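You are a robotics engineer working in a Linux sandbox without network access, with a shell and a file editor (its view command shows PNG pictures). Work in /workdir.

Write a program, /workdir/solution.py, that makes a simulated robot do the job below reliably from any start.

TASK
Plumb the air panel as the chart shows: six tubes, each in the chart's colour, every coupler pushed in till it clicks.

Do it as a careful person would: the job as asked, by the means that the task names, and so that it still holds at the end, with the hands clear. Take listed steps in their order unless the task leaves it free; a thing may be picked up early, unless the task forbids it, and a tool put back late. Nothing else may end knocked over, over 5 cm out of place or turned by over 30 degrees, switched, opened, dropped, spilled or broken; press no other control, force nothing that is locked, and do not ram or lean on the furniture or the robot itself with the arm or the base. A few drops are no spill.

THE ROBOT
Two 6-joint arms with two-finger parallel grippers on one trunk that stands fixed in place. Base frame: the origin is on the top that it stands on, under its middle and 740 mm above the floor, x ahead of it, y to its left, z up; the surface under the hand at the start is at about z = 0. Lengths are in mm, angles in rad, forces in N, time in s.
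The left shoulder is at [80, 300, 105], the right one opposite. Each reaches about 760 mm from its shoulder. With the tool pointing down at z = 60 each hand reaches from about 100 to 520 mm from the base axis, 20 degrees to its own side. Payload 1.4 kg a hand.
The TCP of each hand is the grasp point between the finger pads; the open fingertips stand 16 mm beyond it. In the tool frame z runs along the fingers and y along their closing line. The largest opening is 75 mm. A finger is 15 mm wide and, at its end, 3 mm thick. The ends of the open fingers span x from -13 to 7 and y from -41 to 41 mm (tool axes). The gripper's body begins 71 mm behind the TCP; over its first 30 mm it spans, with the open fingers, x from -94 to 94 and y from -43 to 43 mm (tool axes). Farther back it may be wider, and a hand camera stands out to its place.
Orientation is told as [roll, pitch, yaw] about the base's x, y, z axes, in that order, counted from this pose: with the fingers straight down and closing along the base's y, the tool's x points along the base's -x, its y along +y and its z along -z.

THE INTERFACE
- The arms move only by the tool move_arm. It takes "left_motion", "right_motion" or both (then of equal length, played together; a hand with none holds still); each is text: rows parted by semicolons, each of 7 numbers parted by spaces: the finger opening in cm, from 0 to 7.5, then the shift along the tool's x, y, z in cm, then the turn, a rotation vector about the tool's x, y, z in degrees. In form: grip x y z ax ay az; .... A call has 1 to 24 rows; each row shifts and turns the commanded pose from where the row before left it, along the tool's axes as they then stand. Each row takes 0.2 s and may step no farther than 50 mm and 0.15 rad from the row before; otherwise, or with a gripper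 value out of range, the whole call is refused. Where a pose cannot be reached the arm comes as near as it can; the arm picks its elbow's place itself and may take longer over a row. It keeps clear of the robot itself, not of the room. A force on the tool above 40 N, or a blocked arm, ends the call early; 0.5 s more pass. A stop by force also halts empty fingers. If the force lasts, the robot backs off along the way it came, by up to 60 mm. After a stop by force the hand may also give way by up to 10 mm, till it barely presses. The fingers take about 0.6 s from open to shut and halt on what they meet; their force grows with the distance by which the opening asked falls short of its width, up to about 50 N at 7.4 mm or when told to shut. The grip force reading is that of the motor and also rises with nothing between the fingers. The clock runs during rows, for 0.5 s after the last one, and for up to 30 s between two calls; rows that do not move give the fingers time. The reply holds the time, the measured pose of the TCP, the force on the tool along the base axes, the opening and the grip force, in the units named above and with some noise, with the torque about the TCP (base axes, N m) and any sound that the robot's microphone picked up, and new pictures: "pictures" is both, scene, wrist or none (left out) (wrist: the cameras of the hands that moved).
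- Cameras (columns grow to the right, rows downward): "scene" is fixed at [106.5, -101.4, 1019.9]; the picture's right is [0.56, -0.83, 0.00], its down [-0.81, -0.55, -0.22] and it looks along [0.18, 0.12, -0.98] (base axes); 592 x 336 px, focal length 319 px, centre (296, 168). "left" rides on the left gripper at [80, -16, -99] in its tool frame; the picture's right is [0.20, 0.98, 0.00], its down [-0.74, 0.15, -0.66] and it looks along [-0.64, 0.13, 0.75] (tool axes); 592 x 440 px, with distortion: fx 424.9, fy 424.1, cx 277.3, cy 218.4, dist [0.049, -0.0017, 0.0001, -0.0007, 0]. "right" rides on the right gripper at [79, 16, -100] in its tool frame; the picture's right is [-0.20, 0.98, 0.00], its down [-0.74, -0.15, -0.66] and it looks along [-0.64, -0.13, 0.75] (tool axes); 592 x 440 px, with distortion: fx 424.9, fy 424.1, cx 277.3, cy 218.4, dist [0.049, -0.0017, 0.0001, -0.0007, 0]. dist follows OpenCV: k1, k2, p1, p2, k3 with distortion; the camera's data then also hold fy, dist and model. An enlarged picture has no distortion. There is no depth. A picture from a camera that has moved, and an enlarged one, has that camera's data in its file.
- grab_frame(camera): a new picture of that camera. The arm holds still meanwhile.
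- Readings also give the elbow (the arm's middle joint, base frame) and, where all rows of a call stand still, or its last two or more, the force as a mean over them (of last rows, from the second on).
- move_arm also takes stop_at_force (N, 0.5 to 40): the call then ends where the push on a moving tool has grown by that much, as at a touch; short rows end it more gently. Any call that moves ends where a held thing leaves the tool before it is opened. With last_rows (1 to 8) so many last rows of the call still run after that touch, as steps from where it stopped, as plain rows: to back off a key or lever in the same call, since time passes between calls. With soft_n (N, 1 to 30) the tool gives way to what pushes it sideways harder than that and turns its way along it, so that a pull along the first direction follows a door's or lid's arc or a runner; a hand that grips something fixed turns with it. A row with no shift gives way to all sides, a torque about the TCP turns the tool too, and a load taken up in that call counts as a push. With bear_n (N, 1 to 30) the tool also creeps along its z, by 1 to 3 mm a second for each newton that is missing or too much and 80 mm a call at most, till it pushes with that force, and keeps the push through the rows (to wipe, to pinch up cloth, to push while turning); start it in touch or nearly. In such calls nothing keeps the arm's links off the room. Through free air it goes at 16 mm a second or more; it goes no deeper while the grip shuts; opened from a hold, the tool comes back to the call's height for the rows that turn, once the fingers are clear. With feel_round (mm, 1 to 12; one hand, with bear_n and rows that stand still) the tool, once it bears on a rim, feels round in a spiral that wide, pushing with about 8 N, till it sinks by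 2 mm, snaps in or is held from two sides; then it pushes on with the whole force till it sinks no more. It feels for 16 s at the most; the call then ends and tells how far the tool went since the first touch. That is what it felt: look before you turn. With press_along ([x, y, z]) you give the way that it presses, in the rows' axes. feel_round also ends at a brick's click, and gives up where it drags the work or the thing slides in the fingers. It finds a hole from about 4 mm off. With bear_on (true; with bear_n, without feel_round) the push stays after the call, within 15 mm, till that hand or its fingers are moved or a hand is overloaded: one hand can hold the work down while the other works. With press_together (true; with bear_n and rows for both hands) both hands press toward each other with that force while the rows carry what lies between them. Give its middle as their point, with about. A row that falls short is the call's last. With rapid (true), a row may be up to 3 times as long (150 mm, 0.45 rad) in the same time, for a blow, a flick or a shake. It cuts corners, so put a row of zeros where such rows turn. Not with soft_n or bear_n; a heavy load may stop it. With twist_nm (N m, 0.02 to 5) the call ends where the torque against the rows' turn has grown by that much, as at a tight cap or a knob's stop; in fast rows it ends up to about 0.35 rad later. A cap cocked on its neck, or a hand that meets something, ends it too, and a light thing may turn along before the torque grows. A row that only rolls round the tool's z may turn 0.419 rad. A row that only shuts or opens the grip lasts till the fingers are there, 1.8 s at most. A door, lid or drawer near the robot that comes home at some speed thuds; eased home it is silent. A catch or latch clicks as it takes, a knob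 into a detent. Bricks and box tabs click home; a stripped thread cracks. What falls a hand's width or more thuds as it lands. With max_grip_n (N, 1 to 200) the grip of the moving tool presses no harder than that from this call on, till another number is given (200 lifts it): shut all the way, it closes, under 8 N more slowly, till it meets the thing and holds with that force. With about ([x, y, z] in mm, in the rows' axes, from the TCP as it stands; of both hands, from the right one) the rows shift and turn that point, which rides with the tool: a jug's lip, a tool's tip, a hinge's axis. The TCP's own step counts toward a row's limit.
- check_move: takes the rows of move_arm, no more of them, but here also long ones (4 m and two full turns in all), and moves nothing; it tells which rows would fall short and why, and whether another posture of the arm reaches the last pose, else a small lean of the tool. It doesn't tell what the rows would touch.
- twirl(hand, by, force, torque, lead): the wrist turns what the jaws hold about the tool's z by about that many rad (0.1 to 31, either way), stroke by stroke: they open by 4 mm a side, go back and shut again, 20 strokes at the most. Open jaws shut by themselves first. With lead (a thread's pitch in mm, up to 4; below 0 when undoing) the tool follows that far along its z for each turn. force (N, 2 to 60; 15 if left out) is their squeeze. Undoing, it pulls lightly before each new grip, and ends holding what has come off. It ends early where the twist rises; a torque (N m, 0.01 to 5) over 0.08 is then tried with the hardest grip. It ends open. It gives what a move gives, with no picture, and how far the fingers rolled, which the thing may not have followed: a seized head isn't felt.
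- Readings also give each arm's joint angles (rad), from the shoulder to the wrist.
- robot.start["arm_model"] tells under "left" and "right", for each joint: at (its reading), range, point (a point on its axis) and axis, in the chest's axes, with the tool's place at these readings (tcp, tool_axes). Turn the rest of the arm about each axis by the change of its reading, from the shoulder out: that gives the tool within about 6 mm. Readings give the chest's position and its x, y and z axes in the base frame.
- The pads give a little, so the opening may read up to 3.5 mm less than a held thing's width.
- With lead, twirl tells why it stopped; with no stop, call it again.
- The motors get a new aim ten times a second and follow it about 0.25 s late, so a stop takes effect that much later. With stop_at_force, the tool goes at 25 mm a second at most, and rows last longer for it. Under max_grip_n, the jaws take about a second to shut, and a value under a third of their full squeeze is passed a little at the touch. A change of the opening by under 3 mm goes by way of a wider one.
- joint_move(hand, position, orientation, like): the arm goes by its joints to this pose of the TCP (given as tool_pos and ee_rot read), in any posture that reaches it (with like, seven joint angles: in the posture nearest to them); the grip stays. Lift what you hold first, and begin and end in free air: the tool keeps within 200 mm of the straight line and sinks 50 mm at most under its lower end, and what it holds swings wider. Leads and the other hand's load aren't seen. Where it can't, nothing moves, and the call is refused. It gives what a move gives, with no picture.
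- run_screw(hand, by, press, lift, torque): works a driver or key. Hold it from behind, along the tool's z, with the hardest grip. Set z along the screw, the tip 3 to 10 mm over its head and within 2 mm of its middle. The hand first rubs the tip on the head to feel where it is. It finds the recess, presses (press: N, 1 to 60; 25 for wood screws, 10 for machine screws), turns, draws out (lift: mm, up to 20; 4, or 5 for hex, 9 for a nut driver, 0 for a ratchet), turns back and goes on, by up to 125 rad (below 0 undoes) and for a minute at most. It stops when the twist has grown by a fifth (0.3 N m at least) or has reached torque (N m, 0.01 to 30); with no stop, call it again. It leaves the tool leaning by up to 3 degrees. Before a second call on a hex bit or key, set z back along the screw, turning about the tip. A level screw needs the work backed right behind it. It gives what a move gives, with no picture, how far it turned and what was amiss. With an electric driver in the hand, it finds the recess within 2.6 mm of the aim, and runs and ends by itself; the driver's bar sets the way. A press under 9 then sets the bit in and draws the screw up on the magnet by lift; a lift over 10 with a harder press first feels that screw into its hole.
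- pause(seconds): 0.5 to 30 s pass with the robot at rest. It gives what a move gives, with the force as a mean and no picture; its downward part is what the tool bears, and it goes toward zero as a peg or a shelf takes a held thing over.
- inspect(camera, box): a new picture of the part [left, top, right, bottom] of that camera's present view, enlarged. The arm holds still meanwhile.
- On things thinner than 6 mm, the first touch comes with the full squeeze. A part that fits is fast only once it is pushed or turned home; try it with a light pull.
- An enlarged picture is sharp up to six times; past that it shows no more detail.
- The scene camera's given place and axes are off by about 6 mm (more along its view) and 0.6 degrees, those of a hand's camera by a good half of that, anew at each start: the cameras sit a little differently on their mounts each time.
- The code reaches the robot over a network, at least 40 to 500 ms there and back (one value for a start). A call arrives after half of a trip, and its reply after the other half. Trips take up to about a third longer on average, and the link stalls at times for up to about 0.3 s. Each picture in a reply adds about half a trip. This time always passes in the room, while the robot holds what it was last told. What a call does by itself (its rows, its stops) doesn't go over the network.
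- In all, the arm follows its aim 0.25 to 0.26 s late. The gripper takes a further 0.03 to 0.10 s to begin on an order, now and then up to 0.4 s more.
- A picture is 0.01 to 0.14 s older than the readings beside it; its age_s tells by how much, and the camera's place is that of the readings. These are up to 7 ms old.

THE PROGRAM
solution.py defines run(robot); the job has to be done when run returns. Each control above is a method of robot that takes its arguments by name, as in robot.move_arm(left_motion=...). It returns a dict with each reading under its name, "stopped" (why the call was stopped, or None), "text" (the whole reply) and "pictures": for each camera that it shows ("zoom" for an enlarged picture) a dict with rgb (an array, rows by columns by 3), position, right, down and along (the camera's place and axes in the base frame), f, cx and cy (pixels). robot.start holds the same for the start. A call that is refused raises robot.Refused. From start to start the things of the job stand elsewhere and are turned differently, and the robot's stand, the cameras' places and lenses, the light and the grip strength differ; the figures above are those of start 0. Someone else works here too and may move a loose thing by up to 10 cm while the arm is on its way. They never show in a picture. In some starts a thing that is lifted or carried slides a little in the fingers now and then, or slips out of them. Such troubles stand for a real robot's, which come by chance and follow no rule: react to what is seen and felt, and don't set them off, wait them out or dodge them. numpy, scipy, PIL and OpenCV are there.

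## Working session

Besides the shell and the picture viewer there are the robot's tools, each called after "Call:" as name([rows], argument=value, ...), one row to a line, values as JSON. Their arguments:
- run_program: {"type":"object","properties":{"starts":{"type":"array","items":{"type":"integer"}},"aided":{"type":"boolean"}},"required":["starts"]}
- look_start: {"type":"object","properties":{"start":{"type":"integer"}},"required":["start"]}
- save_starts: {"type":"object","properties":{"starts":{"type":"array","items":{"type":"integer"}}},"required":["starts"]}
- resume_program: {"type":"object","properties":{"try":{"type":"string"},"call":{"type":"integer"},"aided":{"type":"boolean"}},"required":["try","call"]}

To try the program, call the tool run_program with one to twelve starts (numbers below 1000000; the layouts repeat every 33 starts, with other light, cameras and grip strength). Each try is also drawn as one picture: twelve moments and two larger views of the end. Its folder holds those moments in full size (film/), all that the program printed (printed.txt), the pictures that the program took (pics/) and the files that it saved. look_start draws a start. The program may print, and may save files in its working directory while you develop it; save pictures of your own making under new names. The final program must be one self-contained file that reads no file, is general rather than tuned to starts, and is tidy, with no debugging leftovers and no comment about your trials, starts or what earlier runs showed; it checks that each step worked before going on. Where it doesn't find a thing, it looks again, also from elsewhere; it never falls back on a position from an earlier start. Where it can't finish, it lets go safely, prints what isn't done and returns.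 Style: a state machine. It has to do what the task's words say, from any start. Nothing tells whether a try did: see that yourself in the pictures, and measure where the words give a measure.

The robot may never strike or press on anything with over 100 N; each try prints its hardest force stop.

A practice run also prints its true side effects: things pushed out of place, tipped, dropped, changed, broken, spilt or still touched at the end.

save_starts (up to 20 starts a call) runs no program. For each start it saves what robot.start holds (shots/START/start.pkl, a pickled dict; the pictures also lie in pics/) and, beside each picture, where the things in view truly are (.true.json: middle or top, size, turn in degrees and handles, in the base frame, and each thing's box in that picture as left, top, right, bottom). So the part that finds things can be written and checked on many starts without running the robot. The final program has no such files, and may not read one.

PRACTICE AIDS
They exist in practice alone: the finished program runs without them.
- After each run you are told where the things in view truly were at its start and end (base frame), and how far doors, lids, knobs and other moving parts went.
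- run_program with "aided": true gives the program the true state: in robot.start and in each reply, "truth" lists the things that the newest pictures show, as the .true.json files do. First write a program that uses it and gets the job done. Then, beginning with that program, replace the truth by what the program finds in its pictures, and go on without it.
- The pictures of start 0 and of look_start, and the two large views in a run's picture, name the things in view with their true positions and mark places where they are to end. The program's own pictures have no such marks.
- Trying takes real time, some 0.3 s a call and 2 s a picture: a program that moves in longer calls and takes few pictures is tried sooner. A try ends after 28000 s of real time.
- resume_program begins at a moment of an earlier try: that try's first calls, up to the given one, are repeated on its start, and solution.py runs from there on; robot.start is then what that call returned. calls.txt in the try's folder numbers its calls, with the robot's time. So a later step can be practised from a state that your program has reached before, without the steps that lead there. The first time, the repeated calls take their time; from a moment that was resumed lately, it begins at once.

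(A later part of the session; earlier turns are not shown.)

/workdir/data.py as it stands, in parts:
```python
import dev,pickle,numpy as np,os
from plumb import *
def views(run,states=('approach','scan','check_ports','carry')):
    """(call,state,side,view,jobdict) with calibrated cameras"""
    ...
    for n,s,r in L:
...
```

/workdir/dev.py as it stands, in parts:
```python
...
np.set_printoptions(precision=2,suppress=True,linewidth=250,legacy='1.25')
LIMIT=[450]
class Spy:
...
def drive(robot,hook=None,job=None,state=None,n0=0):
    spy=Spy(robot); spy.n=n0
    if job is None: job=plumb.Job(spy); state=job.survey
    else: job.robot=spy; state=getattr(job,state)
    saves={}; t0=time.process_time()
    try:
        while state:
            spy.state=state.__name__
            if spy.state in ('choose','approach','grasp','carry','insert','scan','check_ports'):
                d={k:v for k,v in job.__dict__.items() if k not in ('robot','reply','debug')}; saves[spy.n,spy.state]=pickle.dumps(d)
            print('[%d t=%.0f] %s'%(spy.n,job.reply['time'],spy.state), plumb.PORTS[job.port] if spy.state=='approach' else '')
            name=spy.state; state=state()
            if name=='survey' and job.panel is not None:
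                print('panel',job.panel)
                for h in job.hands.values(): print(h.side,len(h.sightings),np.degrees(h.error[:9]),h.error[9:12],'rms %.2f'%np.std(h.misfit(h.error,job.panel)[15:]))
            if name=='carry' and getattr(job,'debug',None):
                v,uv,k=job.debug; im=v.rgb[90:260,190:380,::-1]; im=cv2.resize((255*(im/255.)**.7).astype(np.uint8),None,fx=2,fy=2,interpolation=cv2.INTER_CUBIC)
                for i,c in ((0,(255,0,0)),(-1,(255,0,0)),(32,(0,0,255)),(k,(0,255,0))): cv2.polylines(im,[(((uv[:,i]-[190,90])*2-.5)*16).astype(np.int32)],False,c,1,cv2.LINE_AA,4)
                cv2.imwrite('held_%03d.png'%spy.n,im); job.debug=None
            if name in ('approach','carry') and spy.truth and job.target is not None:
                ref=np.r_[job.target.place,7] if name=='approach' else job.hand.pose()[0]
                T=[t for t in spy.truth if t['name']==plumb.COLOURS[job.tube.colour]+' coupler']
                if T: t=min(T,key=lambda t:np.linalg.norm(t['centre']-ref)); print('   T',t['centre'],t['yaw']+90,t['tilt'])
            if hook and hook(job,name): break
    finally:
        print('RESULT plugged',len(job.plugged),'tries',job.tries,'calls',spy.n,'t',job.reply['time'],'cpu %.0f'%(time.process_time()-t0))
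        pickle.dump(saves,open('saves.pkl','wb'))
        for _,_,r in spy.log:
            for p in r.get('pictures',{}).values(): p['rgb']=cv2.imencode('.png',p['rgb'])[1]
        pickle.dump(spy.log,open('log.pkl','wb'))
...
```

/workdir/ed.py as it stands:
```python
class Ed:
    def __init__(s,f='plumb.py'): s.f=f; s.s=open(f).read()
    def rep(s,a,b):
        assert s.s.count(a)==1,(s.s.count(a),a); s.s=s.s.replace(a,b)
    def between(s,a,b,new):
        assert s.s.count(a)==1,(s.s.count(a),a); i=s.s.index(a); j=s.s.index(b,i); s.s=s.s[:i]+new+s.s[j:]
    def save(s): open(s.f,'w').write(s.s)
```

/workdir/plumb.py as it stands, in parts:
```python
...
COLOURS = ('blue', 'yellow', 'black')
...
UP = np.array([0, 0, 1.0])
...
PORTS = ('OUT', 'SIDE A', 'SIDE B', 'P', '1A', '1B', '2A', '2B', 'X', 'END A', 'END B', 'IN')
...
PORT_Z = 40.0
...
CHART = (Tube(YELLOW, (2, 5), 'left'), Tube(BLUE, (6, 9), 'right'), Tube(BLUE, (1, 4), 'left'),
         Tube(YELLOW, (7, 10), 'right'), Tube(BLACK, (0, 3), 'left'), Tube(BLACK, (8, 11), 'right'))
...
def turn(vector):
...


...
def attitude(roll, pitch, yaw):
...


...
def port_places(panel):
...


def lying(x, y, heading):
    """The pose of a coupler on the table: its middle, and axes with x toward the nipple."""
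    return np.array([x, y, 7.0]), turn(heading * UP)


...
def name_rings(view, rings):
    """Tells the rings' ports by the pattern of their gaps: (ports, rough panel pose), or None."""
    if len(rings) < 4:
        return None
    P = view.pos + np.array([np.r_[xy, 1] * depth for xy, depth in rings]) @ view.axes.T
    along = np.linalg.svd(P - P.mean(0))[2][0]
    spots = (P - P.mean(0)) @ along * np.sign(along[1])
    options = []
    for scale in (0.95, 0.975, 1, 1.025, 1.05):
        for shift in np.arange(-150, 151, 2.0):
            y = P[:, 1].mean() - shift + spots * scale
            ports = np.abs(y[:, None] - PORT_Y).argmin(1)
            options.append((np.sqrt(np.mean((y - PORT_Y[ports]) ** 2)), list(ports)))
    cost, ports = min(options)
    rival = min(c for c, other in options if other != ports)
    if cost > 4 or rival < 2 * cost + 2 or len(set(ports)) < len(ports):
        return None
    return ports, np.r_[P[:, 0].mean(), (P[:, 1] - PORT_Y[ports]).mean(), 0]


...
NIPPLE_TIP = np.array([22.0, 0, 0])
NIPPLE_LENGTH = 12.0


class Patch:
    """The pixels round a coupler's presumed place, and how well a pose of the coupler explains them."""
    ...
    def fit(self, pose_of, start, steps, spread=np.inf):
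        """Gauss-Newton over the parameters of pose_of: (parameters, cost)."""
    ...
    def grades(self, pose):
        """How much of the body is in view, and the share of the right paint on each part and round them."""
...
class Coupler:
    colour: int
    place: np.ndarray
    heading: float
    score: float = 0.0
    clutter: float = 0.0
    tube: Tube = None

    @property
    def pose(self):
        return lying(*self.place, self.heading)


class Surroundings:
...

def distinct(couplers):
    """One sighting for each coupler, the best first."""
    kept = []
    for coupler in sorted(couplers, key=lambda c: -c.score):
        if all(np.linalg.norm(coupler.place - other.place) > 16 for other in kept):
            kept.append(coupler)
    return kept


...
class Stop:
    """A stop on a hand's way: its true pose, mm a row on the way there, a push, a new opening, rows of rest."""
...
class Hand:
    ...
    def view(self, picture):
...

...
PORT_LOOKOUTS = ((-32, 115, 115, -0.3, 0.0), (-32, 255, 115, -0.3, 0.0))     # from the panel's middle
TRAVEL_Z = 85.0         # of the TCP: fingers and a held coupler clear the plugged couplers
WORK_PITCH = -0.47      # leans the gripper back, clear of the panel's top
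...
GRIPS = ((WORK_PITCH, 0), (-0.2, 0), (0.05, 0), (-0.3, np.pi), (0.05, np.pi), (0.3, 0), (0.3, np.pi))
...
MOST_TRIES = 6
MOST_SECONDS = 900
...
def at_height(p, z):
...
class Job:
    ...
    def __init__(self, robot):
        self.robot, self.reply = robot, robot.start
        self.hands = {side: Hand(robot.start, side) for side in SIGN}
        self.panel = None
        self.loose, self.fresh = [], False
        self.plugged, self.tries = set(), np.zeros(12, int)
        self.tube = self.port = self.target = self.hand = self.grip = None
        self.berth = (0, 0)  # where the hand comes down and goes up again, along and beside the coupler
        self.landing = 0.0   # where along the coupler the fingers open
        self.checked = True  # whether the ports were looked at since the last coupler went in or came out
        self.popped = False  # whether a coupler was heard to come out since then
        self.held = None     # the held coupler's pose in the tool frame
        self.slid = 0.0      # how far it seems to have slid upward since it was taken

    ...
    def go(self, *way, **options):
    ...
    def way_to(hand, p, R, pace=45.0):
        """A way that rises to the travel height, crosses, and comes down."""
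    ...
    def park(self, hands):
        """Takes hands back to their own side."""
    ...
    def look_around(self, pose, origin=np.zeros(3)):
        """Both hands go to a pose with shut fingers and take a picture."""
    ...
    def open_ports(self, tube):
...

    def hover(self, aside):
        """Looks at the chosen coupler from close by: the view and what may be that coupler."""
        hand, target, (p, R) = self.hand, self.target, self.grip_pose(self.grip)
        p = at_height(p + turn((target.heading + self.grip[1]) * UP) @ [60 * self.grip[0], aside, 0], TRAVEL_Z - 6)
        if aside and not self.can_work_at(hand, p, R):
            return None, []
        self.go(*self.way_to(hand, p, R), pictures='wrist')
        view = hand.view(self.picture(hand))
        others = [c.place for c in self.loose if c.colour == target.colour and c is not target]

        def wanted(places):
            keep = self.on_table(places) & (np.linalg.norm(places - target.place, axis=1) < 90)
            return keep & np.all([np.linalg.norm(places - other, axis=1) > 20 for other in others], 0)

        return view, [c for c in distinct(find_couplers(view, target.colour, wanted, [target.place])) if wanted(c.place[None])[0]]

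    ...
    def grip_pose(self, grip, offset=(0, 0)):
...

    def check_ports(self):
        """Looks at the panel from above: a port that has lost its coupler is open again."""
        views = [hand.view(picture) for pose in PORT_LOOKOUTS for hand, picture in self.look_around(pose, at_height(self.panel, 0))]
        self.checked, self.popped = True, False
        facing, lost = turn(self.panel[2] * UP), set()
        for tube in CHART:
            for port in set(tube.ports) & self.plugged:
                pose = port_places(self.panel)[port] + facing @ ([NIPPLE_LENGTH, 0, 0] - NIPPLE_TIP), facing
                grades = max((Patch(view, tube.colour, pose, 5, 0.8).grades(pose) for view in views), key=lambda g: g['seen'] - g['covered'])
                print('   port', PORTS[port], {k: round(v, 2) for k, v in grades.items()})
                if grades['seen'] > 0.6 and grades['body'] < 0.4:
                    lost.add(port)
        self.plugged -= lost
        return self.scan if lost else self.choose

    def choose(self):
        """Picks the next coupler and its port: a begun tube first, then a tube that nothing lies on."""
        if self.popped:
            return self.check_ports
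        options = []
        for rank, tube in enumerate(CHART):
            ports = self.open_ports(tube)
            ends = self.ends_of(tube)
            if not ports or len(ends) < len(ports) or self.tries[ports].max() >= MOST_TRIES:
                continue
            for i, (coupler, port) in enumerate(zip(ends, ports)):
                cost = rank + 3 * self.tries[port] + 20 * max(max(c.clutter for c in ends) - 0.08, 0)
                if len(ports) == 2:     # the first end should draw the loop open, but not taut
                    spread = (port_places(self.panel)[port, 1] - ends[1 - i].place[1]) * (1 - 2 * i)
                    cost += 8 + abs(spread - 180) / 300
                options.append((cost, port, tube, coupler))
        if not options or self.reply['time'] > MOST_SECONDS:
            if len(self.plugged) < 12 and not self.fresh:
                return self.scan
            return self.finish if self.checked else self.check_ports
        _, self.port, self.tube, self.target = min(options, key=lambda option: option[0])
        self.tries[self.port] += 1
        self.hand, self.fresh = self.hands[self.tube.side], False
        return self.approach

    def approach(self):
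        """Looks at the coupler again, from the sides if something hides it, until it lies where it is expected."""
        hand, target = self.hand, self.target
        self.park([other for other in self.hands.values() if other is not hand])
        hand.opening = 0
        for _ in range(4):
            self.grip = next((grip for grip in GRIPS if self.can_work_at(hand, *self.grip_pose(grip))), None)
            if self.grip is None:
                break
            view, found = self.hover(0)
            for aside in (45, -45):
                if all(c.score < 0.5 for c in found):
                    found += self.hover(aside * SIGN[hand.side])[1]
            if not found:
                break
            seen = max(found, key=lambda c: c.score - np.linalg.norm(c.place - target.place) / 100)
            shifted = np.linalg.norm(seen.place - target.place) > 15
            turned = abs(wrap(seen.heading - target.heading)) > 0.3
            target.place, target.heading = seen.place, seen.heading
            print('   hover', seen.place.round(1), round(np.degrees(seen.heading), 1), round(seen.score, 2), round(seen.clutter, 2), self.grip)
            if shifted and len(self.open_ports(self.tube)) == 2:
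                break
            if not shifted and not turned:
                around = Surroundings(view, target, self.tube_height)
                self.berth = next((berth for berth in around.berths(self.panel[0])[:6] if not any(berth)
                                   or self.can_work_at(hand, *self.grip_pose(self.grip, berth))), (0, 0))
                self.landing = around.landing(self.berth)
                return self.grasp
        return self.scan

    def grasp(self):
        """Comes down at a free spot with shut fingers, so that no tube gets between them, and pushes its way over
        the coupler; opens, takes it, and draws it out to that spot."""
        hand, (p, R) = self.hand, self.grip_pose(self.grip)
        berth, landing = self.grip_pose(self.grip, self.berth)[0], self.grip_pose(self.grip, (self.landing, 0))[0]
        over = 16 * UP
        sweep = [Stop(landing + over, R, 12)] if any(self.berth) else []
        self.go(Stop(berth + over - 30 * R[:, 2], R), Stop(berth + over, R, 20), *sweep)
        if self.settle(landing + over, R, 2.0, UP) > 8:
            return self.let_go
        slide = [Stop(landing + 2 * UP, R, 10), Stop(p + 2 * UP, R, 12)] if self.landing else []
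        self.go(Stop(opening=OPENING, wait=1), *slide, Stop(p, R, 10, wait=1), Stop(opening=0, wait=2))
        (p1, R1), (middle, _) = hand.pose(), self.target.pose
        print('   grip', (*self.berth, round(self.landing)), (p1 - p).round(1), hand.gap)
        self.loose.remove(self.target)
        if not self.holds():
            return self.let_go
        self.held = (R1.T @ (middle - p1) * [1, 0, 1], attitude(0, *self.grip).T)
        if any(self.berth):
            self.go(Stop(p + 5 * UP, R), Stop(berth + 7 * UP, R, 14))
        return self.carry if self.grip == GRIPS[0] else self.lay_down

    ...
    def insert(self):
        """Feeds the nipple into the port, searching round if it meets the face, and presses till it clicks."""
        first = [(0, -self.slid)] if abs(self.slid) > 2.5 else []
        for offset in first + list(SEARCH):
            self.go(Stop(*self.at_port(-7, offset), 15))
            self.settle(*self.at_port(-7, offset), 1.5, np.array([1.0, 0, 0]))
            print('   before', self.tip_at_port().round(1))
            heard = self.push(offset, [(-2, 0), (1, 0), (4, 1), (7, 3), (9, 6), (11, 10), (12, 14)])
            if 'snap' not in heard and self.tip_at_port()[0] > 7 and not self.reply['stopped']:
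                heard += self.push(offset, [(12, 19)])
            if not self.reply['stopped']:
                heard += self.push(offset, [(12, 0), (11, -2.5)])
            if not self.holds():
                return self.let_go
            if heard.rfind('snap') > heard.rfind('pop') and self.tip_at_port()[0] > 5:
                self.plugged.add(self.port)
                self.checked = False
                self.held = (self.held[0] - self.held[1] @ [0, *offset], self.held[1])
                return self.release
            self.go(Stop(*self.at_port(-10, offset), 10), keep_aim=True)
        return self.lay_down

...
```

```bash
cd /workdir && python3 - <<'E'
from ed import Ed
e=Ed()
e.rep('''    clutter: float = 0.0
    tube: Tube = None

    @property
    def pose(self):
        return lying(*self.place, self.heading)
''','''    clutter: float = 0.0
    height: float = 7.0
    tube: Tube = None

    @property
    def pose(self):
        return lying(*self.place, self.heading, self.height)
''')
e.rep('''def lying(x, y, heading):
    """The pose of a coupler on the table: its middle, and axes with x toward the nipple."""
    return np.array([x, y, 7.0]), turn(heading * UP)
''','''def lying(x, y, heading, height=7.0):
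    """The pose of a level coupler: its middle, and axes with x toward the nipple."""
    return np.array([x, y, height]), turn(heading * UP)
''')
e.rep('''def distinct(couplers):''','''def depth_in_port(views, colour, mouth, facing):
    """How deep a coupler's nipple sits in a port: minus infinity for an empty port, None for a hidden one."""
    def pose_of(x):
        return mouth + facing @ ([*x, 0] - NIPPLE_TIP), facing

    seated = pose_of([NIPPLE_LENGTH, 0])
    patches = [Patch(view, colour, pose_of([8, 0]), 11, 0.8) for view in views]
    clear = [g['seen'] - g['covered'] for g in (patch.grades(seated) for patch in patches)]
    if max(clear) < 0.6:
        return None
    patch = patches[np.argmax(clear)]
    x, _ = min((patch.fit(pose_of, [depth, 0], [0.8, 0.8], 6) for depth in (NIPPLE_LENGTH, 4)), key=lambda fit: fit[1])
    g = patch.grades(pose_of(x))
    return x[0] if g['body'] > 0.6 * (1 - g['covered']) and abs(x[1]) < 6 else -np.inf


def distinct(couplers):''')
e.between('    def check_ports(self)','        options = []','''    def check_ports(self):
        """Looks at the panel from above. An empty port is open again; a coupler that is not home is taken anew."""
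        origin, facing = at_height(self.panel, 0), turn(self.panel[2] * UP)
        views = [hand.view(picture) for pose in PORT_LOOKOUTS for hand, picture in self.look_around(pose, origin)]
        self.checked, self.popped, count, hanging = True, False, len(self.plugged), []
        for tube in CHART:
            for port, mouth in zip(tube.ports, port_places(self.panel)[list(tube.ports)]):
                depth = depth_in_port(views, tube.colour, mouth, facing)
                print('   port', PORTS[port], depth and round(depth, 1))
                if depth is not None and depth < SEATED_DEPTH:
                    self.plugged.discard(port)
                if depth is not None and depth > -2 and port not in self.plugged and self.tries[port] < MOST_TRIES:
                    place = mouth + facing @ ([depth, 0, 0] - NIPPLE_TIP)
                    hanging.append((port, Coupler(tube.colour, place[:2], self.panel[2], height=PORT_Z - 1, tube=tube)))
        if not hanging:
            return self.scan if len(self.plugged) < count else self.choose
        self.take_on(*hanging[0])
        self.go(*self.way_to(self.hand, at_height(self.grip_pose(self.grip)[0], TRAVEL_Z + 10), attitude(0, WORK_PITCH, self.panel[2])))
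        return self.grasp

    def choose(self):
        """Picks the next coupler and its port: a begun tube first, then a tube that nothing lies on."""
        if self.reply['time'] > MOST_SECONDS:
            return self.finish
        if self.popped:
            return self.check_ports
''')
e.between('        if not options or self.reply','    def approach(self)','''        if not options and not self.checked:
            return self.check_ports
        if not options:
            return self.scan if len(self.plugged) < 12 and not self.fresh else self.finish
        self.take_on(*min(options, key=lambda option: option[0])[1:])
        return self.approach

''')
e.rep('options.append((cost, port, tube, coupler))','options.append((cost, port, coupler))')
e.rep('''        self.park([other for other in self.hands.values() if other is not hand])
        hand.opening = 0
''','')
e.rep('''    def hover(self, aside):''','''    def take_on(self, port, coupler):
        """Sets the next piece of work; the other hand stands aside."""
        self.port, self.target, self.hand = port, coupler, self.hands[coupler.tube.side]
        self.grip, self.berth, self.landing, self.slid = GRIPS[0], (0, 0), 0.0, 0.0
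        self.fresh = self.checked = False
        self.tries[port] += 1
        self.hand.opening = 0
        self.park([other for other in self.hands.values() if other is not self.hand])

    def hover(self, aside):''')
e.rep('len(self.open_ports(self.tube)) == 2','len(self.open_ports(target.tube)) == 2')
e.rep('self.tube = self.port = self.target','self.port = self.target')
e.rep('''        self.loose.remove(self.target)
''','''        self.loose = [c for c in self.loose if c is not self.target]
''')
e.rep('''        if any(self.berth):
            self.go(Stop(p + 5 * UP''','''        if middle[2] > PORT_Z / 2:
            return self.insert
        if any(self.berth):
            self.go(Stop(p + 5 * UP''')
e.rep('''                self.checked = False
                self.held''','''                self.held''')
e.rep('''NIPPLE_LENGTH = 12.0
''','''NIPPLE_LENGTH = 12.0
SEATED_DEPTH = 8.5      # a nipple that is in less deep than this cannot be latched
''')
e.rep('# whether the ports were looked at since the last coupler went in or came out','# whether the ports were looked at since the last piece of work')
e.save()
e=Ed('dev.py')
e.rep("plumb.COLOURS[job.tube.colour]","plumb.COLOURS[job.target.colour]")
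e.rep("    saves={}; t0","    real=sys.stdout; sys.stdout=open('log.txt','w',buffering=1)\n    saves={}; t0")
e.rep("""        print('RESULT plugged',len(job.plugged),'tries',job.tries,'calls',spy.n,'t',job.reply['time'],'cpu %.0f'%(time.process_time()-t0))
""","""        for f in (sys.stdout,real): print('RESULT plugged',len(job.plugged),'tries',job.tries,'calls',spy.n,'t',job.reply['time'],'cpu %.0f'%(time.process_time()-t0),file=f)
        sys.stdout=real
""")
e.rep("LIMIT=[450]","LIMIT=[520]")
e.save()
E
cat > a_.py <<'E'
from data import *
for run in ('019_start15','019_start4','019_start2'):
    V=views(run,('check_ports',)); d=V[0][4]; panel=d['panel']; facing=turn(panel[2]*UP)
    print([ (PORTS[p],np.round(depth_in_port([v[3] for v in V],t.colour,port_places(panel)[p],facing) or 0,1)) for t in CHART for p in t.ports])
E
python3 a_.py; grep -n "self.tube\b" plumb.py; python3 -m pyflakes plumb.py 2>&1 | head
```

```text
[('SIDE B', 11.6), ('1B', 12.7), ('2A', 10.5), ('END A', 11.3), ('SIDE A', 12.3), ('1A', 12.3), ('2B', 11.0), ('END B', 11.3), ('OUT', -inf), ('P', 11.7), ('X', 10.1), ('IN', 13.5)]
[('SIDE B', 11.3), ('1B', 11.6), ('2A', 12.4), ('END A', 11.7), ('SIDE A', 10.9), ('1A', 11.3), ('2B', 12.2), ('END B', 11.6), ('OUT', 10.5), ('P', 10.5), ('X', 11.6), ('IN', -inf)]
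[('SIDE B', 11.2), ('1B', 11.6), ('2A', 12.0), ('END A', 11.6), ('SIDE A', 11.3), ('1A', 11.2), ('2B', 12.0), ('END B', 10.3), ('OUT', 10.9), ('P', 10.4), ('X', 11.2), ('IN', 11.1)]
python3.13: No module named pyflakes
```

Call:
run_program(starts=[33,38,40,42,47,50,51,55,60,62,63,37], aided=true)

```text
start 33: the program ran to its end; ended at 293 s after 176 calls; force stops 0; side effects: none; picture: runs/020_start33/film.png
truly, at the start (base frame, mm): black air tube middle [247.0, 371.0, 4.0]; black coupler middle [356.0, 369.0, 7.0], turned -108.0 degrees; black coupler middle [337.0, 308.0, 7.0], turned -108.0 degrees; blue air tube middle [179.0, 155.0, 6.0]; blue coupler middle [285.0, 186.0, 7.0], turned -90.0 degrees; blue coupler middle [281.0, 122.0, 8.0], turned -90.0 degrees; yellow air tube middle [272.0, 102.0, 4.0]; yellow coupler middle [380.0, 117.0, 7.0], turned -100.0 degrees; yellow coupler middle [370.0, 54.0, 7.0], turned -99.0 degrees; blue air tube middle [226.0, -80.0, 4.0]; blue coupler middle [328.0, -41.0, 7.0], turned -86.0 degrees; blue coupler middle [333.0, -104.0, 7.0], turned -86.0 degrees; yellow air tube middle [271.0, -228.0, 7.0]; yellow coupler middle [368.0, -184.0, 7.0], turned -83.0 degrees; yellow coupler middle [376.0, -248.0, 7.0], turned -83.0 degrees; black air tube middle [201.0, -239.0, 4.0]
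truly, at the end (base frame, mm): black air tube middle [344.0, 195.0, 25.0]; black coupler middle [435.0, 300.0, 40.0], turned -90.0 degrees; black coupler middle [435.0, 90.0, 40.0], turned -90.0 degrees; blue air tube middle [338.0, 136.0, 26.0]; blue coupler middle [435.0, 220.0, 40.0], turned -90.0 degrees; blue coupler middle [435.0, 50.0, 40.0], turned -90.0 degrees; yellow air tube middle [338.0, 91.0, 21.0]; yellow coupler middle [435.0, 170.0, 40.0], turned -90.0 degrees; yellow coupler middle [435.0, 10.0, 40.0], turned -90.0 degrees; blue air tube middle [338.0, -109.0, 21.0]; blue coupler middle [435.0, -30.0, 40.0], turned -90.0 degrees; blue coupler middle [435.0, -190.0, 40.0], turned -91.0 degrees; yellow air tube middle [340.0, -155.0, 25.0]; yellow coupler middle [435.0, -70.0, 40.0], turned -90.0 degrees; yellow coupler middle [435.0, -240.0, 40.0], turned -91.0 degrees; black air tube middle [344.0, -214.0, 27.0]
RESULT plugged 12 tries [1 1 1 1 2 1 1 1 1 1 1 2] calls 176 t 292.6 cpu 23

start 38: the program ran to its end; ended at 268 s after 152 calls; force stops 0; side effects: none; picture: runs/020_start38/film.png
truly, at the start (base frame, mm): black air tube middle [275.0, 324.0, 4.0]; black coupler middle [371.0, 377.0, 7.0], turned -78.0 degrees; black coupler middle [384.0, 315.0, 7.0], turned -78.0 degrees; blue air tube middle [178.0, 112.0, 5.0]; blue coupler middle [286.0, 132.0, 7.0], turned -97.0 degrees; blue coupler middle [276.0, 68.0, 8.0], turned -96.0 degrees; yellow air tube middle [288.0, 68.0, 4.0]; yellow coupler middle [387.0, 115.0, 7.0], turned -82.0 degrees; yellow coupler middle [396.0, 51.0, 7.0], turned -82.0 degrees; blue air tube middle [289.0, -88.0, 4.0]; blue coupler middle [396.0, -65.0, 7.0], turned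 -95.0 degrees; blue coupler middle [391.0, -128.0, 7.0], turned -95.0 degrees; yellow air tube middle [215.0, -236.0, 4.0]; yellow coupler middle [278.0, -148.0, 7.0], turned -53.0 degrees; yellow coupler middle [317.0, -199.0, 7.0], turned -53.0 degrees; black air tube middle [287.0, -395.0, 4.0]
truly, at the end (base frame, mm): black air tube middle [344.0, 195.0, 24.0]; black coupler middle [435.0, 300.0, 40.0], turned -90.0 degrees; black coupler middle [435.0, 90.0, 40.0], turned -90.0 degrees; blue air tube middle [338.0, 135.0, 26.0]; blue coupler middle [435.0, 220.0, 40.0], turned -90.0 degrees; blue coupler middle [435.0, 50.0, 40.0], turned -90.0 degrees; yellow air tube middle [338.0, 90.0, 21.0]; yellow coupler middle [435.0, 170.0, 40.0], turned -89.0 degrees; yellow coupler middle [435.0, 10.0, 40.0], turned -90.0 degrees; blue air tube middle [338.0, -110.0, 21.0]; blue coupler middle [435.0, -30.0, 40.0], turned -90.0 degrees; blue coupler middle [435.0, -190.0, 40.0], turned -90.0 degrees; yellow air tube middle [338.0, -155.0, 23.0]; yellow coupler middle [435.0, -70.0, 40.0], turned -90.0 degrees; yellow coupler middle [435.0, -240.0, 40.0], turned -90.0 degrees; black air tube middle [344.0, -214.0, 26.0]
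RESULT plugged 12 tries [1 2 1 1 1 1 1 1 1 1 1 1] calls 152 t 267.8 cpu 18

start 40: the program ran to its end; ended at 276 s after 165 calls; force stops 0; side effects: none; picture: runs/020_start40/film.png
truly, at the start (base frame, mm): black air tube middle [264.0, 231.0, 7.0]; black coupler middle [331.0, 306.0, 7.0], turned -66.0 degrees; black coupler middle [379.0, 258.0, 8.0], turned -64.0 degrees; blue air tube middle [292.0, 197.0, 4.0]; blue coupler middle [404.0, 185.0, 7.0], turned -114.0 degrees; blue coupler middle [372.0, 127.0, 7.0], turned -108.0 degrees; yellow air tube middle [275.0, -91.0, 6.0]; yellow coupler middle [374.0, -58.0, 7.0], turned -90.0 degrees; yellow coupler middle [384.0, -121.0, 7.0], turned -92.0 degrees; blue air tube middle [270.0, -125.0, 4.0]; blue coupler middle [376.0, -90.0, 7.0], turned -89.0 degrees; blue coupler middle [373.0, -154.0, 7.0], turned -89.0 degrees; yellow air tube middle [259.0, -230.0, 4.0]; yellow coupler middle [368.0, -234.0, 7.0], turned -109.0 degrees; yellow coupler middle [347.0, -295.0, 7.0], turned -109.0 degrees; black air tube middle [256.0, -347.0, 4.0]
truly, at the end (base frame, mm): black air tube middle [344.0, 145.0, 27.0]; black coupler middle [435.0, 250.0, 40.0], turned -90.0 degrees; black coupler middle [435.0, 40.0, 40.0], turned -90.0 degrees; blue air tube middle [338.0, 85.0, 23.0]; blue coupler middle [435.0, 170.0, 40.0], turned -90.0 degrees; blue coupler middle [435.0, 0.0, 40.0], turned -90.0 degrees; yellow air tube middle [338.0, 40.0, 22.0]; yellow coupler middle [435.0, 120.0, 40.0], turned -90.0 degrees; yellow coupler middle [434.0, -40.0, 40.0], turned -90.0 degrees; blue air tube middle [338.0, -158.0, 21.0]; blue coupler middle [435.0, -80.0, 40.0],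 turned -90.0 degrees; blue coupler middle [435.0, -240.0, 40.0], turned -91.0 degrees; yellow air tube middle [339.0, -205.0, 24.0]; yellow coupler middle [435.0, -120.0, 40.0], turned -90.0 degrees; yellow coupler middle [435.0, -290.0, 40.0], turned -90.0 degrees; black air tube middle [344.0, -265.0, 27.0]
RESULT plugged 12 tries [1 1 1 1 1 2 1 1 1 1 1 1] calls 165 t 275.9 cpu 19

start 42: the program ran to its end; ended at 309 s after 192 calls; force stops 0; side effects: none; picture: runs/020_start42/film.png
truly, at the start (base frame, mm): black air tube middle [238.0, 340.0, 4.0]; black coupler middle [346.0, 356.0, 7.0], turned -99.0 degrees; black coupler middle [336.0, 292.0, 7.0], turned -99.0 degrees; blue air tube middle [234.0, 194.0, 4.0]; blue coupler middle [329.0, 247.0, 7.0], turned -78.0 degrees; blue coupler middle [343.0, 185.0, 7.0], turned -78.0 degrees; yellow air tube middle [253.0, 86.0, 4.0]; yellow coupler middle [360.0, 110.0, 7.0], turned -94.0 degrees; yellow coupler middle [355.0, 46.0, 7.0], turned -94.0 degrees; blue air tube middle [297.0, -12.0, 4.0]; blue coupler middle [404.0, 11.0, 7.0], turned -95.0 degrees; blue coupler middle [398.0, -53.0, 7.0], turned -95.0 degrees; yellow air tube middle [174.0, -49.0, 5.0]; yellow coupler middle [277.0, -14.0, 8.0], turned -89.0 degrees; yellow coupler middle [281.0, -78.0, 7.0], turned -89.0 degrees; black air tube middle [290.0, -287.0, 4.0]
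truly, at the end (base frame, mm): black air tube middle [344.0, 245.0, 27.0]; black coupler middle [435.0, 350.0, 40.0], turned -90.0 degrees; black coupler middle [435.0, 140.0, 40.0], turned -90.0 degrees; blue air tube middle [339.0, 184.0, 22.0]; blue coupler middle [435.0, 270.0, 40.0], turned -90.0 degrees; blue coupler middle [435.0, 100.0, 40.0], turned -90.0 degrees; yellow air tube middle [337.0, 140.0, 23.0]; yellow coupler middle [434.0, 220.0, 40.0], turned -89.0 degrees; yellow coupler middle [435.0, 60.0, 40.0], turned -90.0 degrees; blue air tube middle [340.0, -74.0, 22.0]; blue coupler middle [435.0, 20.0, 40.0], turned -90.0 degrees; blue coupler middle [435.0, -140.0, 40.0], turned -91.0 degrees; yellow air tube middle [340.0, -93.0, 23.0]; yellow coupler middle [435.0, -20.0, 40.0], turned -90.0 degrees; yellow coupler middle [434.0, -190.0, 39.0], turned -90.0 degrees; black air tube middle [344.0, -165.0, 26.0]
RESULT plugged 11 tries [1 1 1 1 1 1 1 1 1 1 6 1] calls 192 t 308.5 cpu 27

start 47: the program ran to its end; ended at 432 s after 249 calls; force stops 1, the hardest at 41 N; side effects: none; picture: runs/020_start47/film.png
truly, at the start (base frame, mm): black air tube middle [244.0, 358.0, 4.0]; black coupler middle [352.0, 344.0, 7.0], turned -115.0 degrees; black coupler middle [326.0, 285.0, 7.0], turned -115.0 degrees; blue air tube middle [192.0, 143.0, 4.0]; blue coupler middle [292.0, 186.0, 7.0], turned -84.0 degrees; blue coupler middle [299.0, 123.0, 7.0], turned -84.0 degrees; yellow air tube middle [302.0, 82.0, 4.0]; yellow coupler middle [402.0, 133.0, 7.0], turned -87.0 degrees; yellow coupler middle [406.0, 69.0, 7.0], turned -87.0 degrees; blue air tube middle [261.0, -66.0, 4.0]; blue coupler middle [366.0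, -36.0, 7.0], turned -91.0 degrees; blue coupler middle [365.0, -100.0, 7.0], turned -91.0 degrees; yellow air tube middle [238.0, -253.0, 4.0]; yellow coupler middle [311.0, -173.0, 7.0], turned -59.0 degrees; yellow coupler middle [344.0, -228.0, 7.0], turned -59.0 degrees; black air tube middle [294.0, -256.0, 11.0]
truly, at the end (base frame, mm): black air tube middle [344.0, 195.0, 27.0]; black coupler middle [435.0, 300.0, 40.0], turned -90.0 degrees; black coupler middle [435.0, 90.0, 40.0], turned -90.0 degrees; blue air tube middle [339.0, 135.0, 23.0]; blue coupler middle [435.0, 220.0, 40.0], turned -90.0 degrees; blue coupler middle [435.0, 50.0, 40.0], turned -90.0 degrees; yellow air tube middle [339.0, 83.0, 21.0]; yellow coupler middle [435.0, 170.0, 40.0], turned -90.0 degrees; yellow coupler middle [435.0, 10.0, 40.0], turned -90.0 degrees; blue air tube middle [339.0, -117.0, 20.0]; blue coupler middle [435.0, -30.0, 40.0], turned -90.0 degrees; blue coupler middle [435.0, -190.0, 40.0], turned -91.0 degrees; yellow air tube middle [344.0, -137.0, 22.0]; yellow coupler middle [435.0, -70.0, 40.0], turned -90.0 degrees; yellow coupler middle [435.0, -240.0, 40.0], turned -91.0 degrees; black air tube middle [356.0, -206.0, 39.0]
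RESULT plugged 11 tries [1 1 1 1 1 1 1 3 6 1 1 2] calls 249 t 432.3 cpu 47

start 50: the program ran to its end; ended at 386 s after 204 calls; force stops 0; side effects: none; picture: runs/020_start50/film.png
truly, at the start (base frame, mm): black air tube middle [275.0, 234.0, 4.0]; black coupler middle [346.0, 316.0, 7.0], turned -57.0 degrees; black coupler middle [381.0, 263.0, 7.0], turned -59.0 degrees; blue air tube middle [224.0, 144.0, 6.0]; blue coupler middle [313.0, 195.0, 7.0], turned -80.0 degrees; blue coupler middle [337.0, 144.0, 7.0], turned -77.0 degrees; yellow air tube middle [298.0, 69.0, 4.0]; yellow coupler middle [405.0, 91.0, 7.0], turned -95.0 degrees; yellow coupler middle [399.0, 28.0, 7.0], turned -95.0 degrees; blue air tube middle [282.0, -102.0, 4.0]; blue coupler middle [387.0, -71.0, 7.0], turned -90.0 degrees; blue coupler middle [387.0, -135.0, 7.0], turned -90.0 degrees; yellow air tube middle [220.0, -129.0, 6.0]; yellow coupler middle [322.0, -89.0, 7.0], turned -86.0 degrees; yellow coupler middle [326.0, -153.0, 7.0], turned -87.0 degrees; black air tube middle [293.0, -288.0, 4.0]
truly, at the end (base frame, mm): black air tube middle [344.0, 195.0, 27.0]; black coupler middle [435.0, 300.0, 40.0], turned -90.0 degrees; black coupler middle [435.0, 90.0, 40.0], turned -91.0 degrees; blue air tube middle [338.0, 135.0, 21.0]; blue coupler middle [435.0, 220.0, 40.0], turned -90.0 degrees; blue coupler middle [434.0, 50.0, 40.0], turned -90.0 degrees; yellow air tube middle [337.0, 90.0, 23.0]; yellow coupler middle [435.0, 170.0, 40.0], turned -90.0 degrees; yellow coupler middle [435.0, 10.0, 40.0], turned -90.0 degrees; blue air tube middle [343.0, -128.0, 20.0]; blue coupler middle [435.0, -30.0, 40.0], turned -90.0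 degrees; blue coupler middle [435.0, -190.0, 40.0], turned -90.0 degrees; yellow air tube middle [339.0, -145.0, 15.0]; yellow coupler middle [434.0, -240.0, 40.0], turned -91.0 degrees; black air tube middle [344.0, -215.0, 27.0]; black coupler middle [435.0, -110.0, 40.0], turned -90.0 degrees
RESULT plugged 11 tries [1 1 1 1 1 1 1 6 1 1 1 1] calls 204 t 386.2 cpu 25

start 51: the program ran to its end; ended at 261 s after 152 calls; force stops 0; side effects: none; picture: runs/020_start51/film.png
truly, at the start (base frame, mm): black air tube middle [185.0, 249.0, 5.0]; black coupler middle [258.0, 331.0, 7.0], turned -59.0 degrees; black coupler middle [290.0, 275.0, 8.0], turned -58.0 degrees; blue air tube middle [237.0, 226.0, 6.0]; blue coupler middle [346.0, 218.0, 7.0], turned -111.0 degrees; blue coupler middle [322.0, 159.0, 7.0], turned -111.0 degrees; yellow air tube middle [282.0, 20.0, 4.0]; yellow coupler middle [370.0, 85.0, 7.0], turned -71.0 degrees; yellow coupler middle [391.0, 25.0, 7.0], turned -71.0 degrees; blue air tube middle [283.0, -100.0, 4.0]; blue coupler middle [373.0, -38.0, 7.0], turned -72.0 degrees; blue coupler middle [392.0, -99.0, 7.0], turned -72.0 degrees; yellow air tube middle [215.0, -197.0, 4.0]; yellow coupler middle [310.0, -143.0, 7.0], turned -77.0 degrees; yellow coupler middle [324.0, -205.0, 7.0], turned -77.0 degrees; black air tube middle [190.0, -361.0, 4.0]
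truly, at the end (base frame, mm): black air tube middle [345.0, 195.0, 24.0]; black coupler middle [435.0, 300.0, 40.0], turned -90.0 degrees; black coupler middle [435.0, 90.0, 40.0], turned -91.0 degrees; blue air tube middle [338.0, 135.0, 25.0]; blue coupler middle [435.0, 220.0, 40.0], turned -90.0 degrees; blue coupler middle [435.0, 50.0, 40.0], turned -90.0 degrees; yellow air tube middle [338.0, 90.0, 21.0]; yellow coupler middle [435.0, 170.0, 40.0], turned -90.0 degrees; yellow coupler middle [435.0, 10.0, 40.0], turned -90.0 degrees; blue air tube middle [337.0, -109.0, 24.0]; blue coupler middle [435.0, -30.0, 40.0], turned -90.0 degrees; blue coupler middle [435.0, -189.0, 40.0], turned -92.0 degrees; yellow air tube middle [338.0, -154.0, 21.0]; yellow coupler middle [434.0, -70.0, 39.0], turned -90.0 degrees; yellow coupler middle [435.0, -240.0, 40.0], turned -90.0 degrees; black air tube middle [344.0, -215.0, 28.0]
RESULT plugged 12 tries [1 1 1 2 1 1 1 1 1 1 1 1] calls 152 t 260.6 cpu 19

start 55: the program ran to its end; ended at 253 s after 148 calls; force stops 0; side effects: none; picture: runs/020_start55/film.png
truly, at the start (base frame, mm): black air tube middle [233.0, 302.0, 4.0]; black coupler middle [342.0, 309.0, 7.0], turned -103.0 degrees; black coupler middle [327.0, 246.0, 7.0], turned -103.0 degrees; blue air tube middle [214.0, 102.0, 6.0]; blue coupler middle [274.0, 182.0, 7.0], turned -64.0 degrees; blue coupler middle [332.0, 128.0, 7.0], turned -63.0 degrees; yellow air tube middle [231.0, 74.0, 6.0]; yellow coupler middle [345.0, 51.0, 7.0], turned -112.0 degrees; yellow coupler middle [305.0, 11.0, 7.0], turned -107.0 degrees; blue air tube middle [267.0, -85.0, 4.0]; blue coupler middle [369.0, -46.0, 7.0],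 turned -86.0 degrees; blue coupler middle [373.0, -110.0, 7.0], turned -86.0 degrees; yellow air tube middle [150.0, -91.0, 5.0]; yellow coupler middle [258.0, -84.0, 8.0], turned -104.0 degrees; yellow coupler middle [245.0, -146.0, 7.0], turned -104.0 degrees; black air tube middle [276.0, -321.0, 4.0]
truly, at the end (base frame, mm): black air tube middle [344.0, 195.0, 27.0]; black coupler middle [435.0, 300.0, 40.0], turned -90.0 degrees; black coupler middle [435.0, 90.0, 40.0], turned -90.0 degrees; blue air tube middle [338.0, 135.0, 24.0]; blue coupler middle [435.0, 220.0, 40.0], turned -90.0 degrees; blue coupler middle [435.0, 50.0, 40.0], turned -90.0 degrees; yellow air tube middle [338.0, 90.0, 22.0]; yellow coupler middle [435.0, 170.0, 40.0], turned -90.0 degrees; yellow coupler middle [435.0, 10.0, 40.0], turned -90.0 degrees; blue air tube middle [338.0, -110.0, 21.0]; blue coupler middle [435.0, -30.0, 40.0], turned -90.0 degrees; blue coupler middle [435.0, -190.0, 40.0], turned -90.0 degrees; yellow air tube middle [338.0, -155.0, 24.0]; yellow coupler middle [435.0, -70.0, 40.0], turned -90.0 degrees; yellow coupler middle [435.0, -240.0, 40.0], turned -90.0 degrees; black air tube middle [344.0, -215.0, 27.0]
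RESULT plugged 12 tries [1 1 1 1 1 1 1 1 1 1 1 1] calls 148 t 252.8 cpu 15

start 60: the program ran to its end; ended at 473 s after 262 calls; force stops 1, the hardest at 41 N; side effects: none; picture: runs/020_start60/film.png
truly, at the start (base frame, mm): black air tube middle [243.0, 454.0, 4.0]; black coupler middle [351.0, 436.0, 7.0], turned -117.0 degrees; black coupler middle [322.0, 379.0, 7.0], turned -117.0 degrees; blue air tube middle [280.0, 235.0, 4.0]; blue coupler middle [378.0, 282.0, 7.0], turned -82.0 degrees; blue coupler middle [387.0, 218.0, 7.0], turned -82.0 degrees; yellow air tube middle [247.0, 108.0, 6.0]; yellow coupler middle [346.0, 163.0, 7.0], turned -73.0 degrees; yellow coupler middle [349.0, 105.0, 7.0], turned -73.0 degrees; blue air tube middle [253.0, 38.0, 6.0]; blue coupler middle [356.0, 63.0, 7.0], turned -95.0 degrees; blue coupler middle [359.0, 0.0, 7.0], turned -96.0 degrees; yellow air tube middle [209.0, -132.0, 4.0]; yellow coupler middle [302.0, -76.0, 7.0], turned -76.0 degrees; yellow coupler middle [318.0, -138.0, 7.0], turned -76.0 degrees; black air tube middle [255.0, -212.0, 4.0]
truly, at the end (base frame, mm): black air tube middle [344.0, 295.0, 27.0]; black coupler middle [435.0, 400.0, 40.0], turned -90.0 degrees; black coupler middle [435.0, 190.0, 40.0], turned -90.0 degrees; blue air tube middle [339.0, 235.0, 22.0]; blue coupler middle [435.0, 320.0, 40.0], turned -90.0 degrees; blue coupler middle [435.0, 150.0, 40.0], turned -90.0 degrees; yellow air tube middle [338.0, 179.0, 24.0]; yellow coupler middle [435.0, 270.0, 39.0], turned -89.0 degrees; yellow coupler middle [435.0, 110.0, 40.0], turned -91.0 degrees; blue air tube middle [322.0, 59.0, 14.0]; blue coupler middle [421.0,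 28.0, 10.0], turned -141.0 degrees; blue coupler middle [322.0, -80.0, 9.0], turned -171.0 degrees; yellow air tube middle [236.0, -63.0, 15.0]; yellow coupler middle [211.0, -81.0, 11.0], turned -159.0 degrees; yellow coupler middle [342.0, -153.0, 8.0], turned -129.0 degrees; black air tube middle [346.0, -109.0, 21.0]
RESULT plugged 8 tries [1 1 1 1 1 1 6 6 1 5 1 1] calls 262 t 472.6 cpu 76

start 62: the program ran to its end; ended at 351 s after 186 calls; force stops 0; side effects: none; picture: runs/020_start62/film.png
truly, at the start (base frame, mm): black air tube middle [188.0, 189.0, 5.0]; black coupler middle [277.0, 267.0, 8.0], turned -62.0 degrees; black coupler middle [297.0, 172.0, 7.0], turned -78.0 degrees; blue air tube middle [291.0, 252.0, 4.0]; blue coupler middle [398.0, 230.0, 7.0], turned -119.0 degrees; blue coupler middle [366.0, 174.0, 7.0], turned -117.0 degrees; yellow air tube middle [262.0, 112.0, 4.0]; yellow coupler middle [377.0, 109.0, 7.0], turned -119.0 degrees; yellow coupler middle [345.0, 54.0, 7.0], turned -119.0 degrees; blue air tube middle [266.0, -42.0, 4.0]; blue coupler middle [374.0, -24.0, 7.0], turned -97.0 degrees; blue coupler middle [366.0, -87.0, 7.0], turned -97.0 degrees; yellow air tube middle [221.0, -210.0, 4.0]; yellow coupler middle [326.0, -182.0, 7.0], turned -92.0 degrees; yellow coupler middle [324.0, -246.0, 7.0], turned -92.0 degrees; black air tube middle [282.0, -398.0, 4.0]
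truly, at the end (base frame, mm): black air tube middle [361.0, 173.0, 38.0]; black coupler middle [435.0, 90.0, 41.0], turned -91.0 degrees; black coupler middle [435.0, 299.0, 40.0], turned -88.0 degrees; blue air tube middle [352.0, 129.0, 33.0]; blue coupler middle [435.0, 220.0, 40.0], turned -90.0 degrees; blue coupler middle [435.0, 50.0, 40.0], turned -90.0 degrees; yellow air tube middle [339.0, 87.0, 31.0]; yellow coupler middle [435.0, 170.0, 40.0], turned -90.0 degrees; yellow coupler middle [435.0, 10.0, 40.0], turned -90.0 degrees; blue air tube middle [338.0, -110.0, 21.0]; blue coupler middle [435.0, -30.0, 40.0], turned -90.0 degrees; blue coupler middle [435.0, -190.0, 40.0], turned -90.0 degrees; yellow air tube middle [339.0, -155.0, 24.0]; yellow coupler middle [435.0, -70.0, 40.0], turned -90.0 degrees; yellow coupler middle [435.0, -240.0, 40.0], turned -90.0 degrees; black air tube middle [344.0, -214.0, 27.0]
RESULT plugged 12 tries [3 1 1 4 1 1 1 1 1 1 1 1] calls 186 t 351.1 cpu 30

start 63: the program ran to its end; ended at 422 s after 205 calls; force stops 0; side effects: none; picture: runs/020_start63/film.png
truly, at the start (base frame, mm): black air tube middle [190.0, 147.0, 5.0]; black coupler middle [285.0, 202.0, 8.0], turned -78.0 degrees; black coupler middle [299.0, 138.0, 7.0], turned -77.0 degrees; blue air tube middle [287.0, 205.0, 4.0]; blue coupler middle [396.0, 208.0, 7.0], turned -105.0 degrees; blue coupler middle [379.0, 146.0, 7.0], turned -105.0 degrees; yellow air tube middle [276.0, 24.0, 4.0]; yellow coupler middle [378.0, 64.0, 7.0], turned -85.0 degrees; yellow coupler middle [383.0, 1.0, 7.0], turned -85.0 degrees; blue air tube middle [257.0, -159.0, 4.0]; blue coupler middle [355.0, -111.0, 7.0], turned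 -81.0 degrees; blue coupler middle [365.0, -174.0, 7.0], turned -81.0 degrees; yellow air tube middle [271.0, -272.0, 4.0]; yellow coupler middle [370.0, -235.0, 7.0], turned -82.0 degrees; yellow coupler middle [379.0, -299.0, 7.0], turned -82.0 degrees; black air tube middle [196.0, -338.0, 4.0]
truly, at the end (base frame, mm): black air tube middle [345.0, 145.0, 22.0]; black coupler middle [435.0, 250.0, 40.0], turned -89.0 degrees; black coupler middle [435.0, 40.0, 40.0], turned -91.0 degrees; blue air tube middle [338.0, 86.0, 25.0]; blue coupler middle [435.0, 170.0, 40.0], turned -90.0 degrees; blue coupler middle [435.0, 0.0, 40.0], turned -91.0 degrees; yellow air tube middle [338.0, 41.0, 22.0]; yellow coupler middle [435.0, 120.0, 40.0], turned -90.0 degrees; yellow coupler middle [435.0, -40.0, 40.0], turned -90.0 degrees; blue air tube middle [338.0, -158.0, 21.0]; blue coupler middle [435.0, -80.0, 40.0], turned -90.0 degrees; blue coupler middle [435.0, -240.0, 40.0], turned -91.0 degrees; yellow air tube middle [339.0, -200.0, 24.0]; yellow coupler middle [435.0, -120.0, 40.0], turned -90.0 degrees; yellow coupler middle [435.0, -290.0, 40.0], turned -90.0 degrees; black air tube middle [344.0, -265.0, 28.0]
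RESULT plugged 12 tries [4 1 1 3 1 1 1 1 1 1 1 1] calls 205 t 421.8 cpu 37

start 37: the program ran to its end; ended at 273 s after 154 calls; force stops 0; side effects: none; picture: runs/020_start37/film.png
truly, at the start (base frame, mm): black air tube middle [285.0, 282.0, 4.0]; black coupler middle [379.0, 335.0, 7.0], turned -77.0 degrees; black coupler middle [395.0, 273.0, 7.0], turned -76.0 degrees; blue air tube middle [237.0, 194.0, 4.0]; blue coupler middle [345.0, 220.0, 7.0], turned -92.0 degrees; blue coupler middle [338.0, 157.0, 7.0], turned -95.0 degrees; yellow air tube middle [227.0, -11.0, 4.0]; yellow coupler middle [304.0, 67.0, 7.0], turned -62.0 degrees; yellow coupler middle [334.0, 11.0, 7.0], turned -62.0 degrees; blue air tube middle [295.0, 23.0, 11.0]; blue coupler middle [394.0, 67.0, 7.0], turned -86.0 degrees; blue coupler middle [399.0, 3.0, 7.0], turned -86.0 degrees; yellow air tube middle [288.0, -232.0, 4.0]; yellow coupler middle [379.0, -172.0, 7.0], turned -73.0 degrees; yellow coupler middle [397.0, -233.0, 7.0], turned -73.0 degrees; black air tube middle [213.0, -304.0, 4.0]
truly, at the end (base frame, mm): black air tube middle [344.0, 195.0, 27.0]; black coupler middle [435.0, 300.0, 40.0], turned -90.0 degrees; black coupler middle [435.0, 90.0, 40.0], turned -91.0 degrees; blue air tube middle [339.0, 135.0, 22.0]; blue coupler middle [435.0, 220.0, 40.0], turned -90.0 degrees; blue coupler middle [435.0, 50.0, 40.0], turned -91.0 degrees; yellow air tube middle [337.0, 90.0, 23.0]; yellow coupler middle [435.0, 170.0, 40.0], turned -90.0 degrees; yellow coupler middle [435.0, 10.0, 40.0], turned -90.0 degrees; blue air tube middle [337.0, -113.0, 27.0]; blue coupler middle [435.0, -30.0, 40.0], turned -90.0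 degrees; blue coupler middle [435.0, -190.0, 40.0], turned -90.0 degrees; yellow air tube middle [339.0, -155.0, 22.0]; yellow coupler middle [435.0, -70.0, 40.0], turned -90.0 degrees; yellow coupler middle [435.0, -240.0, 40.0], turned -90.0 degrees; black air tube middle [343.0, -214.0, 29.0]
RESULT plugged 12 tries [1 1 1 1 1 1 1 1 1 1 1 1] calls 154 t 273.3 cpu 16
```

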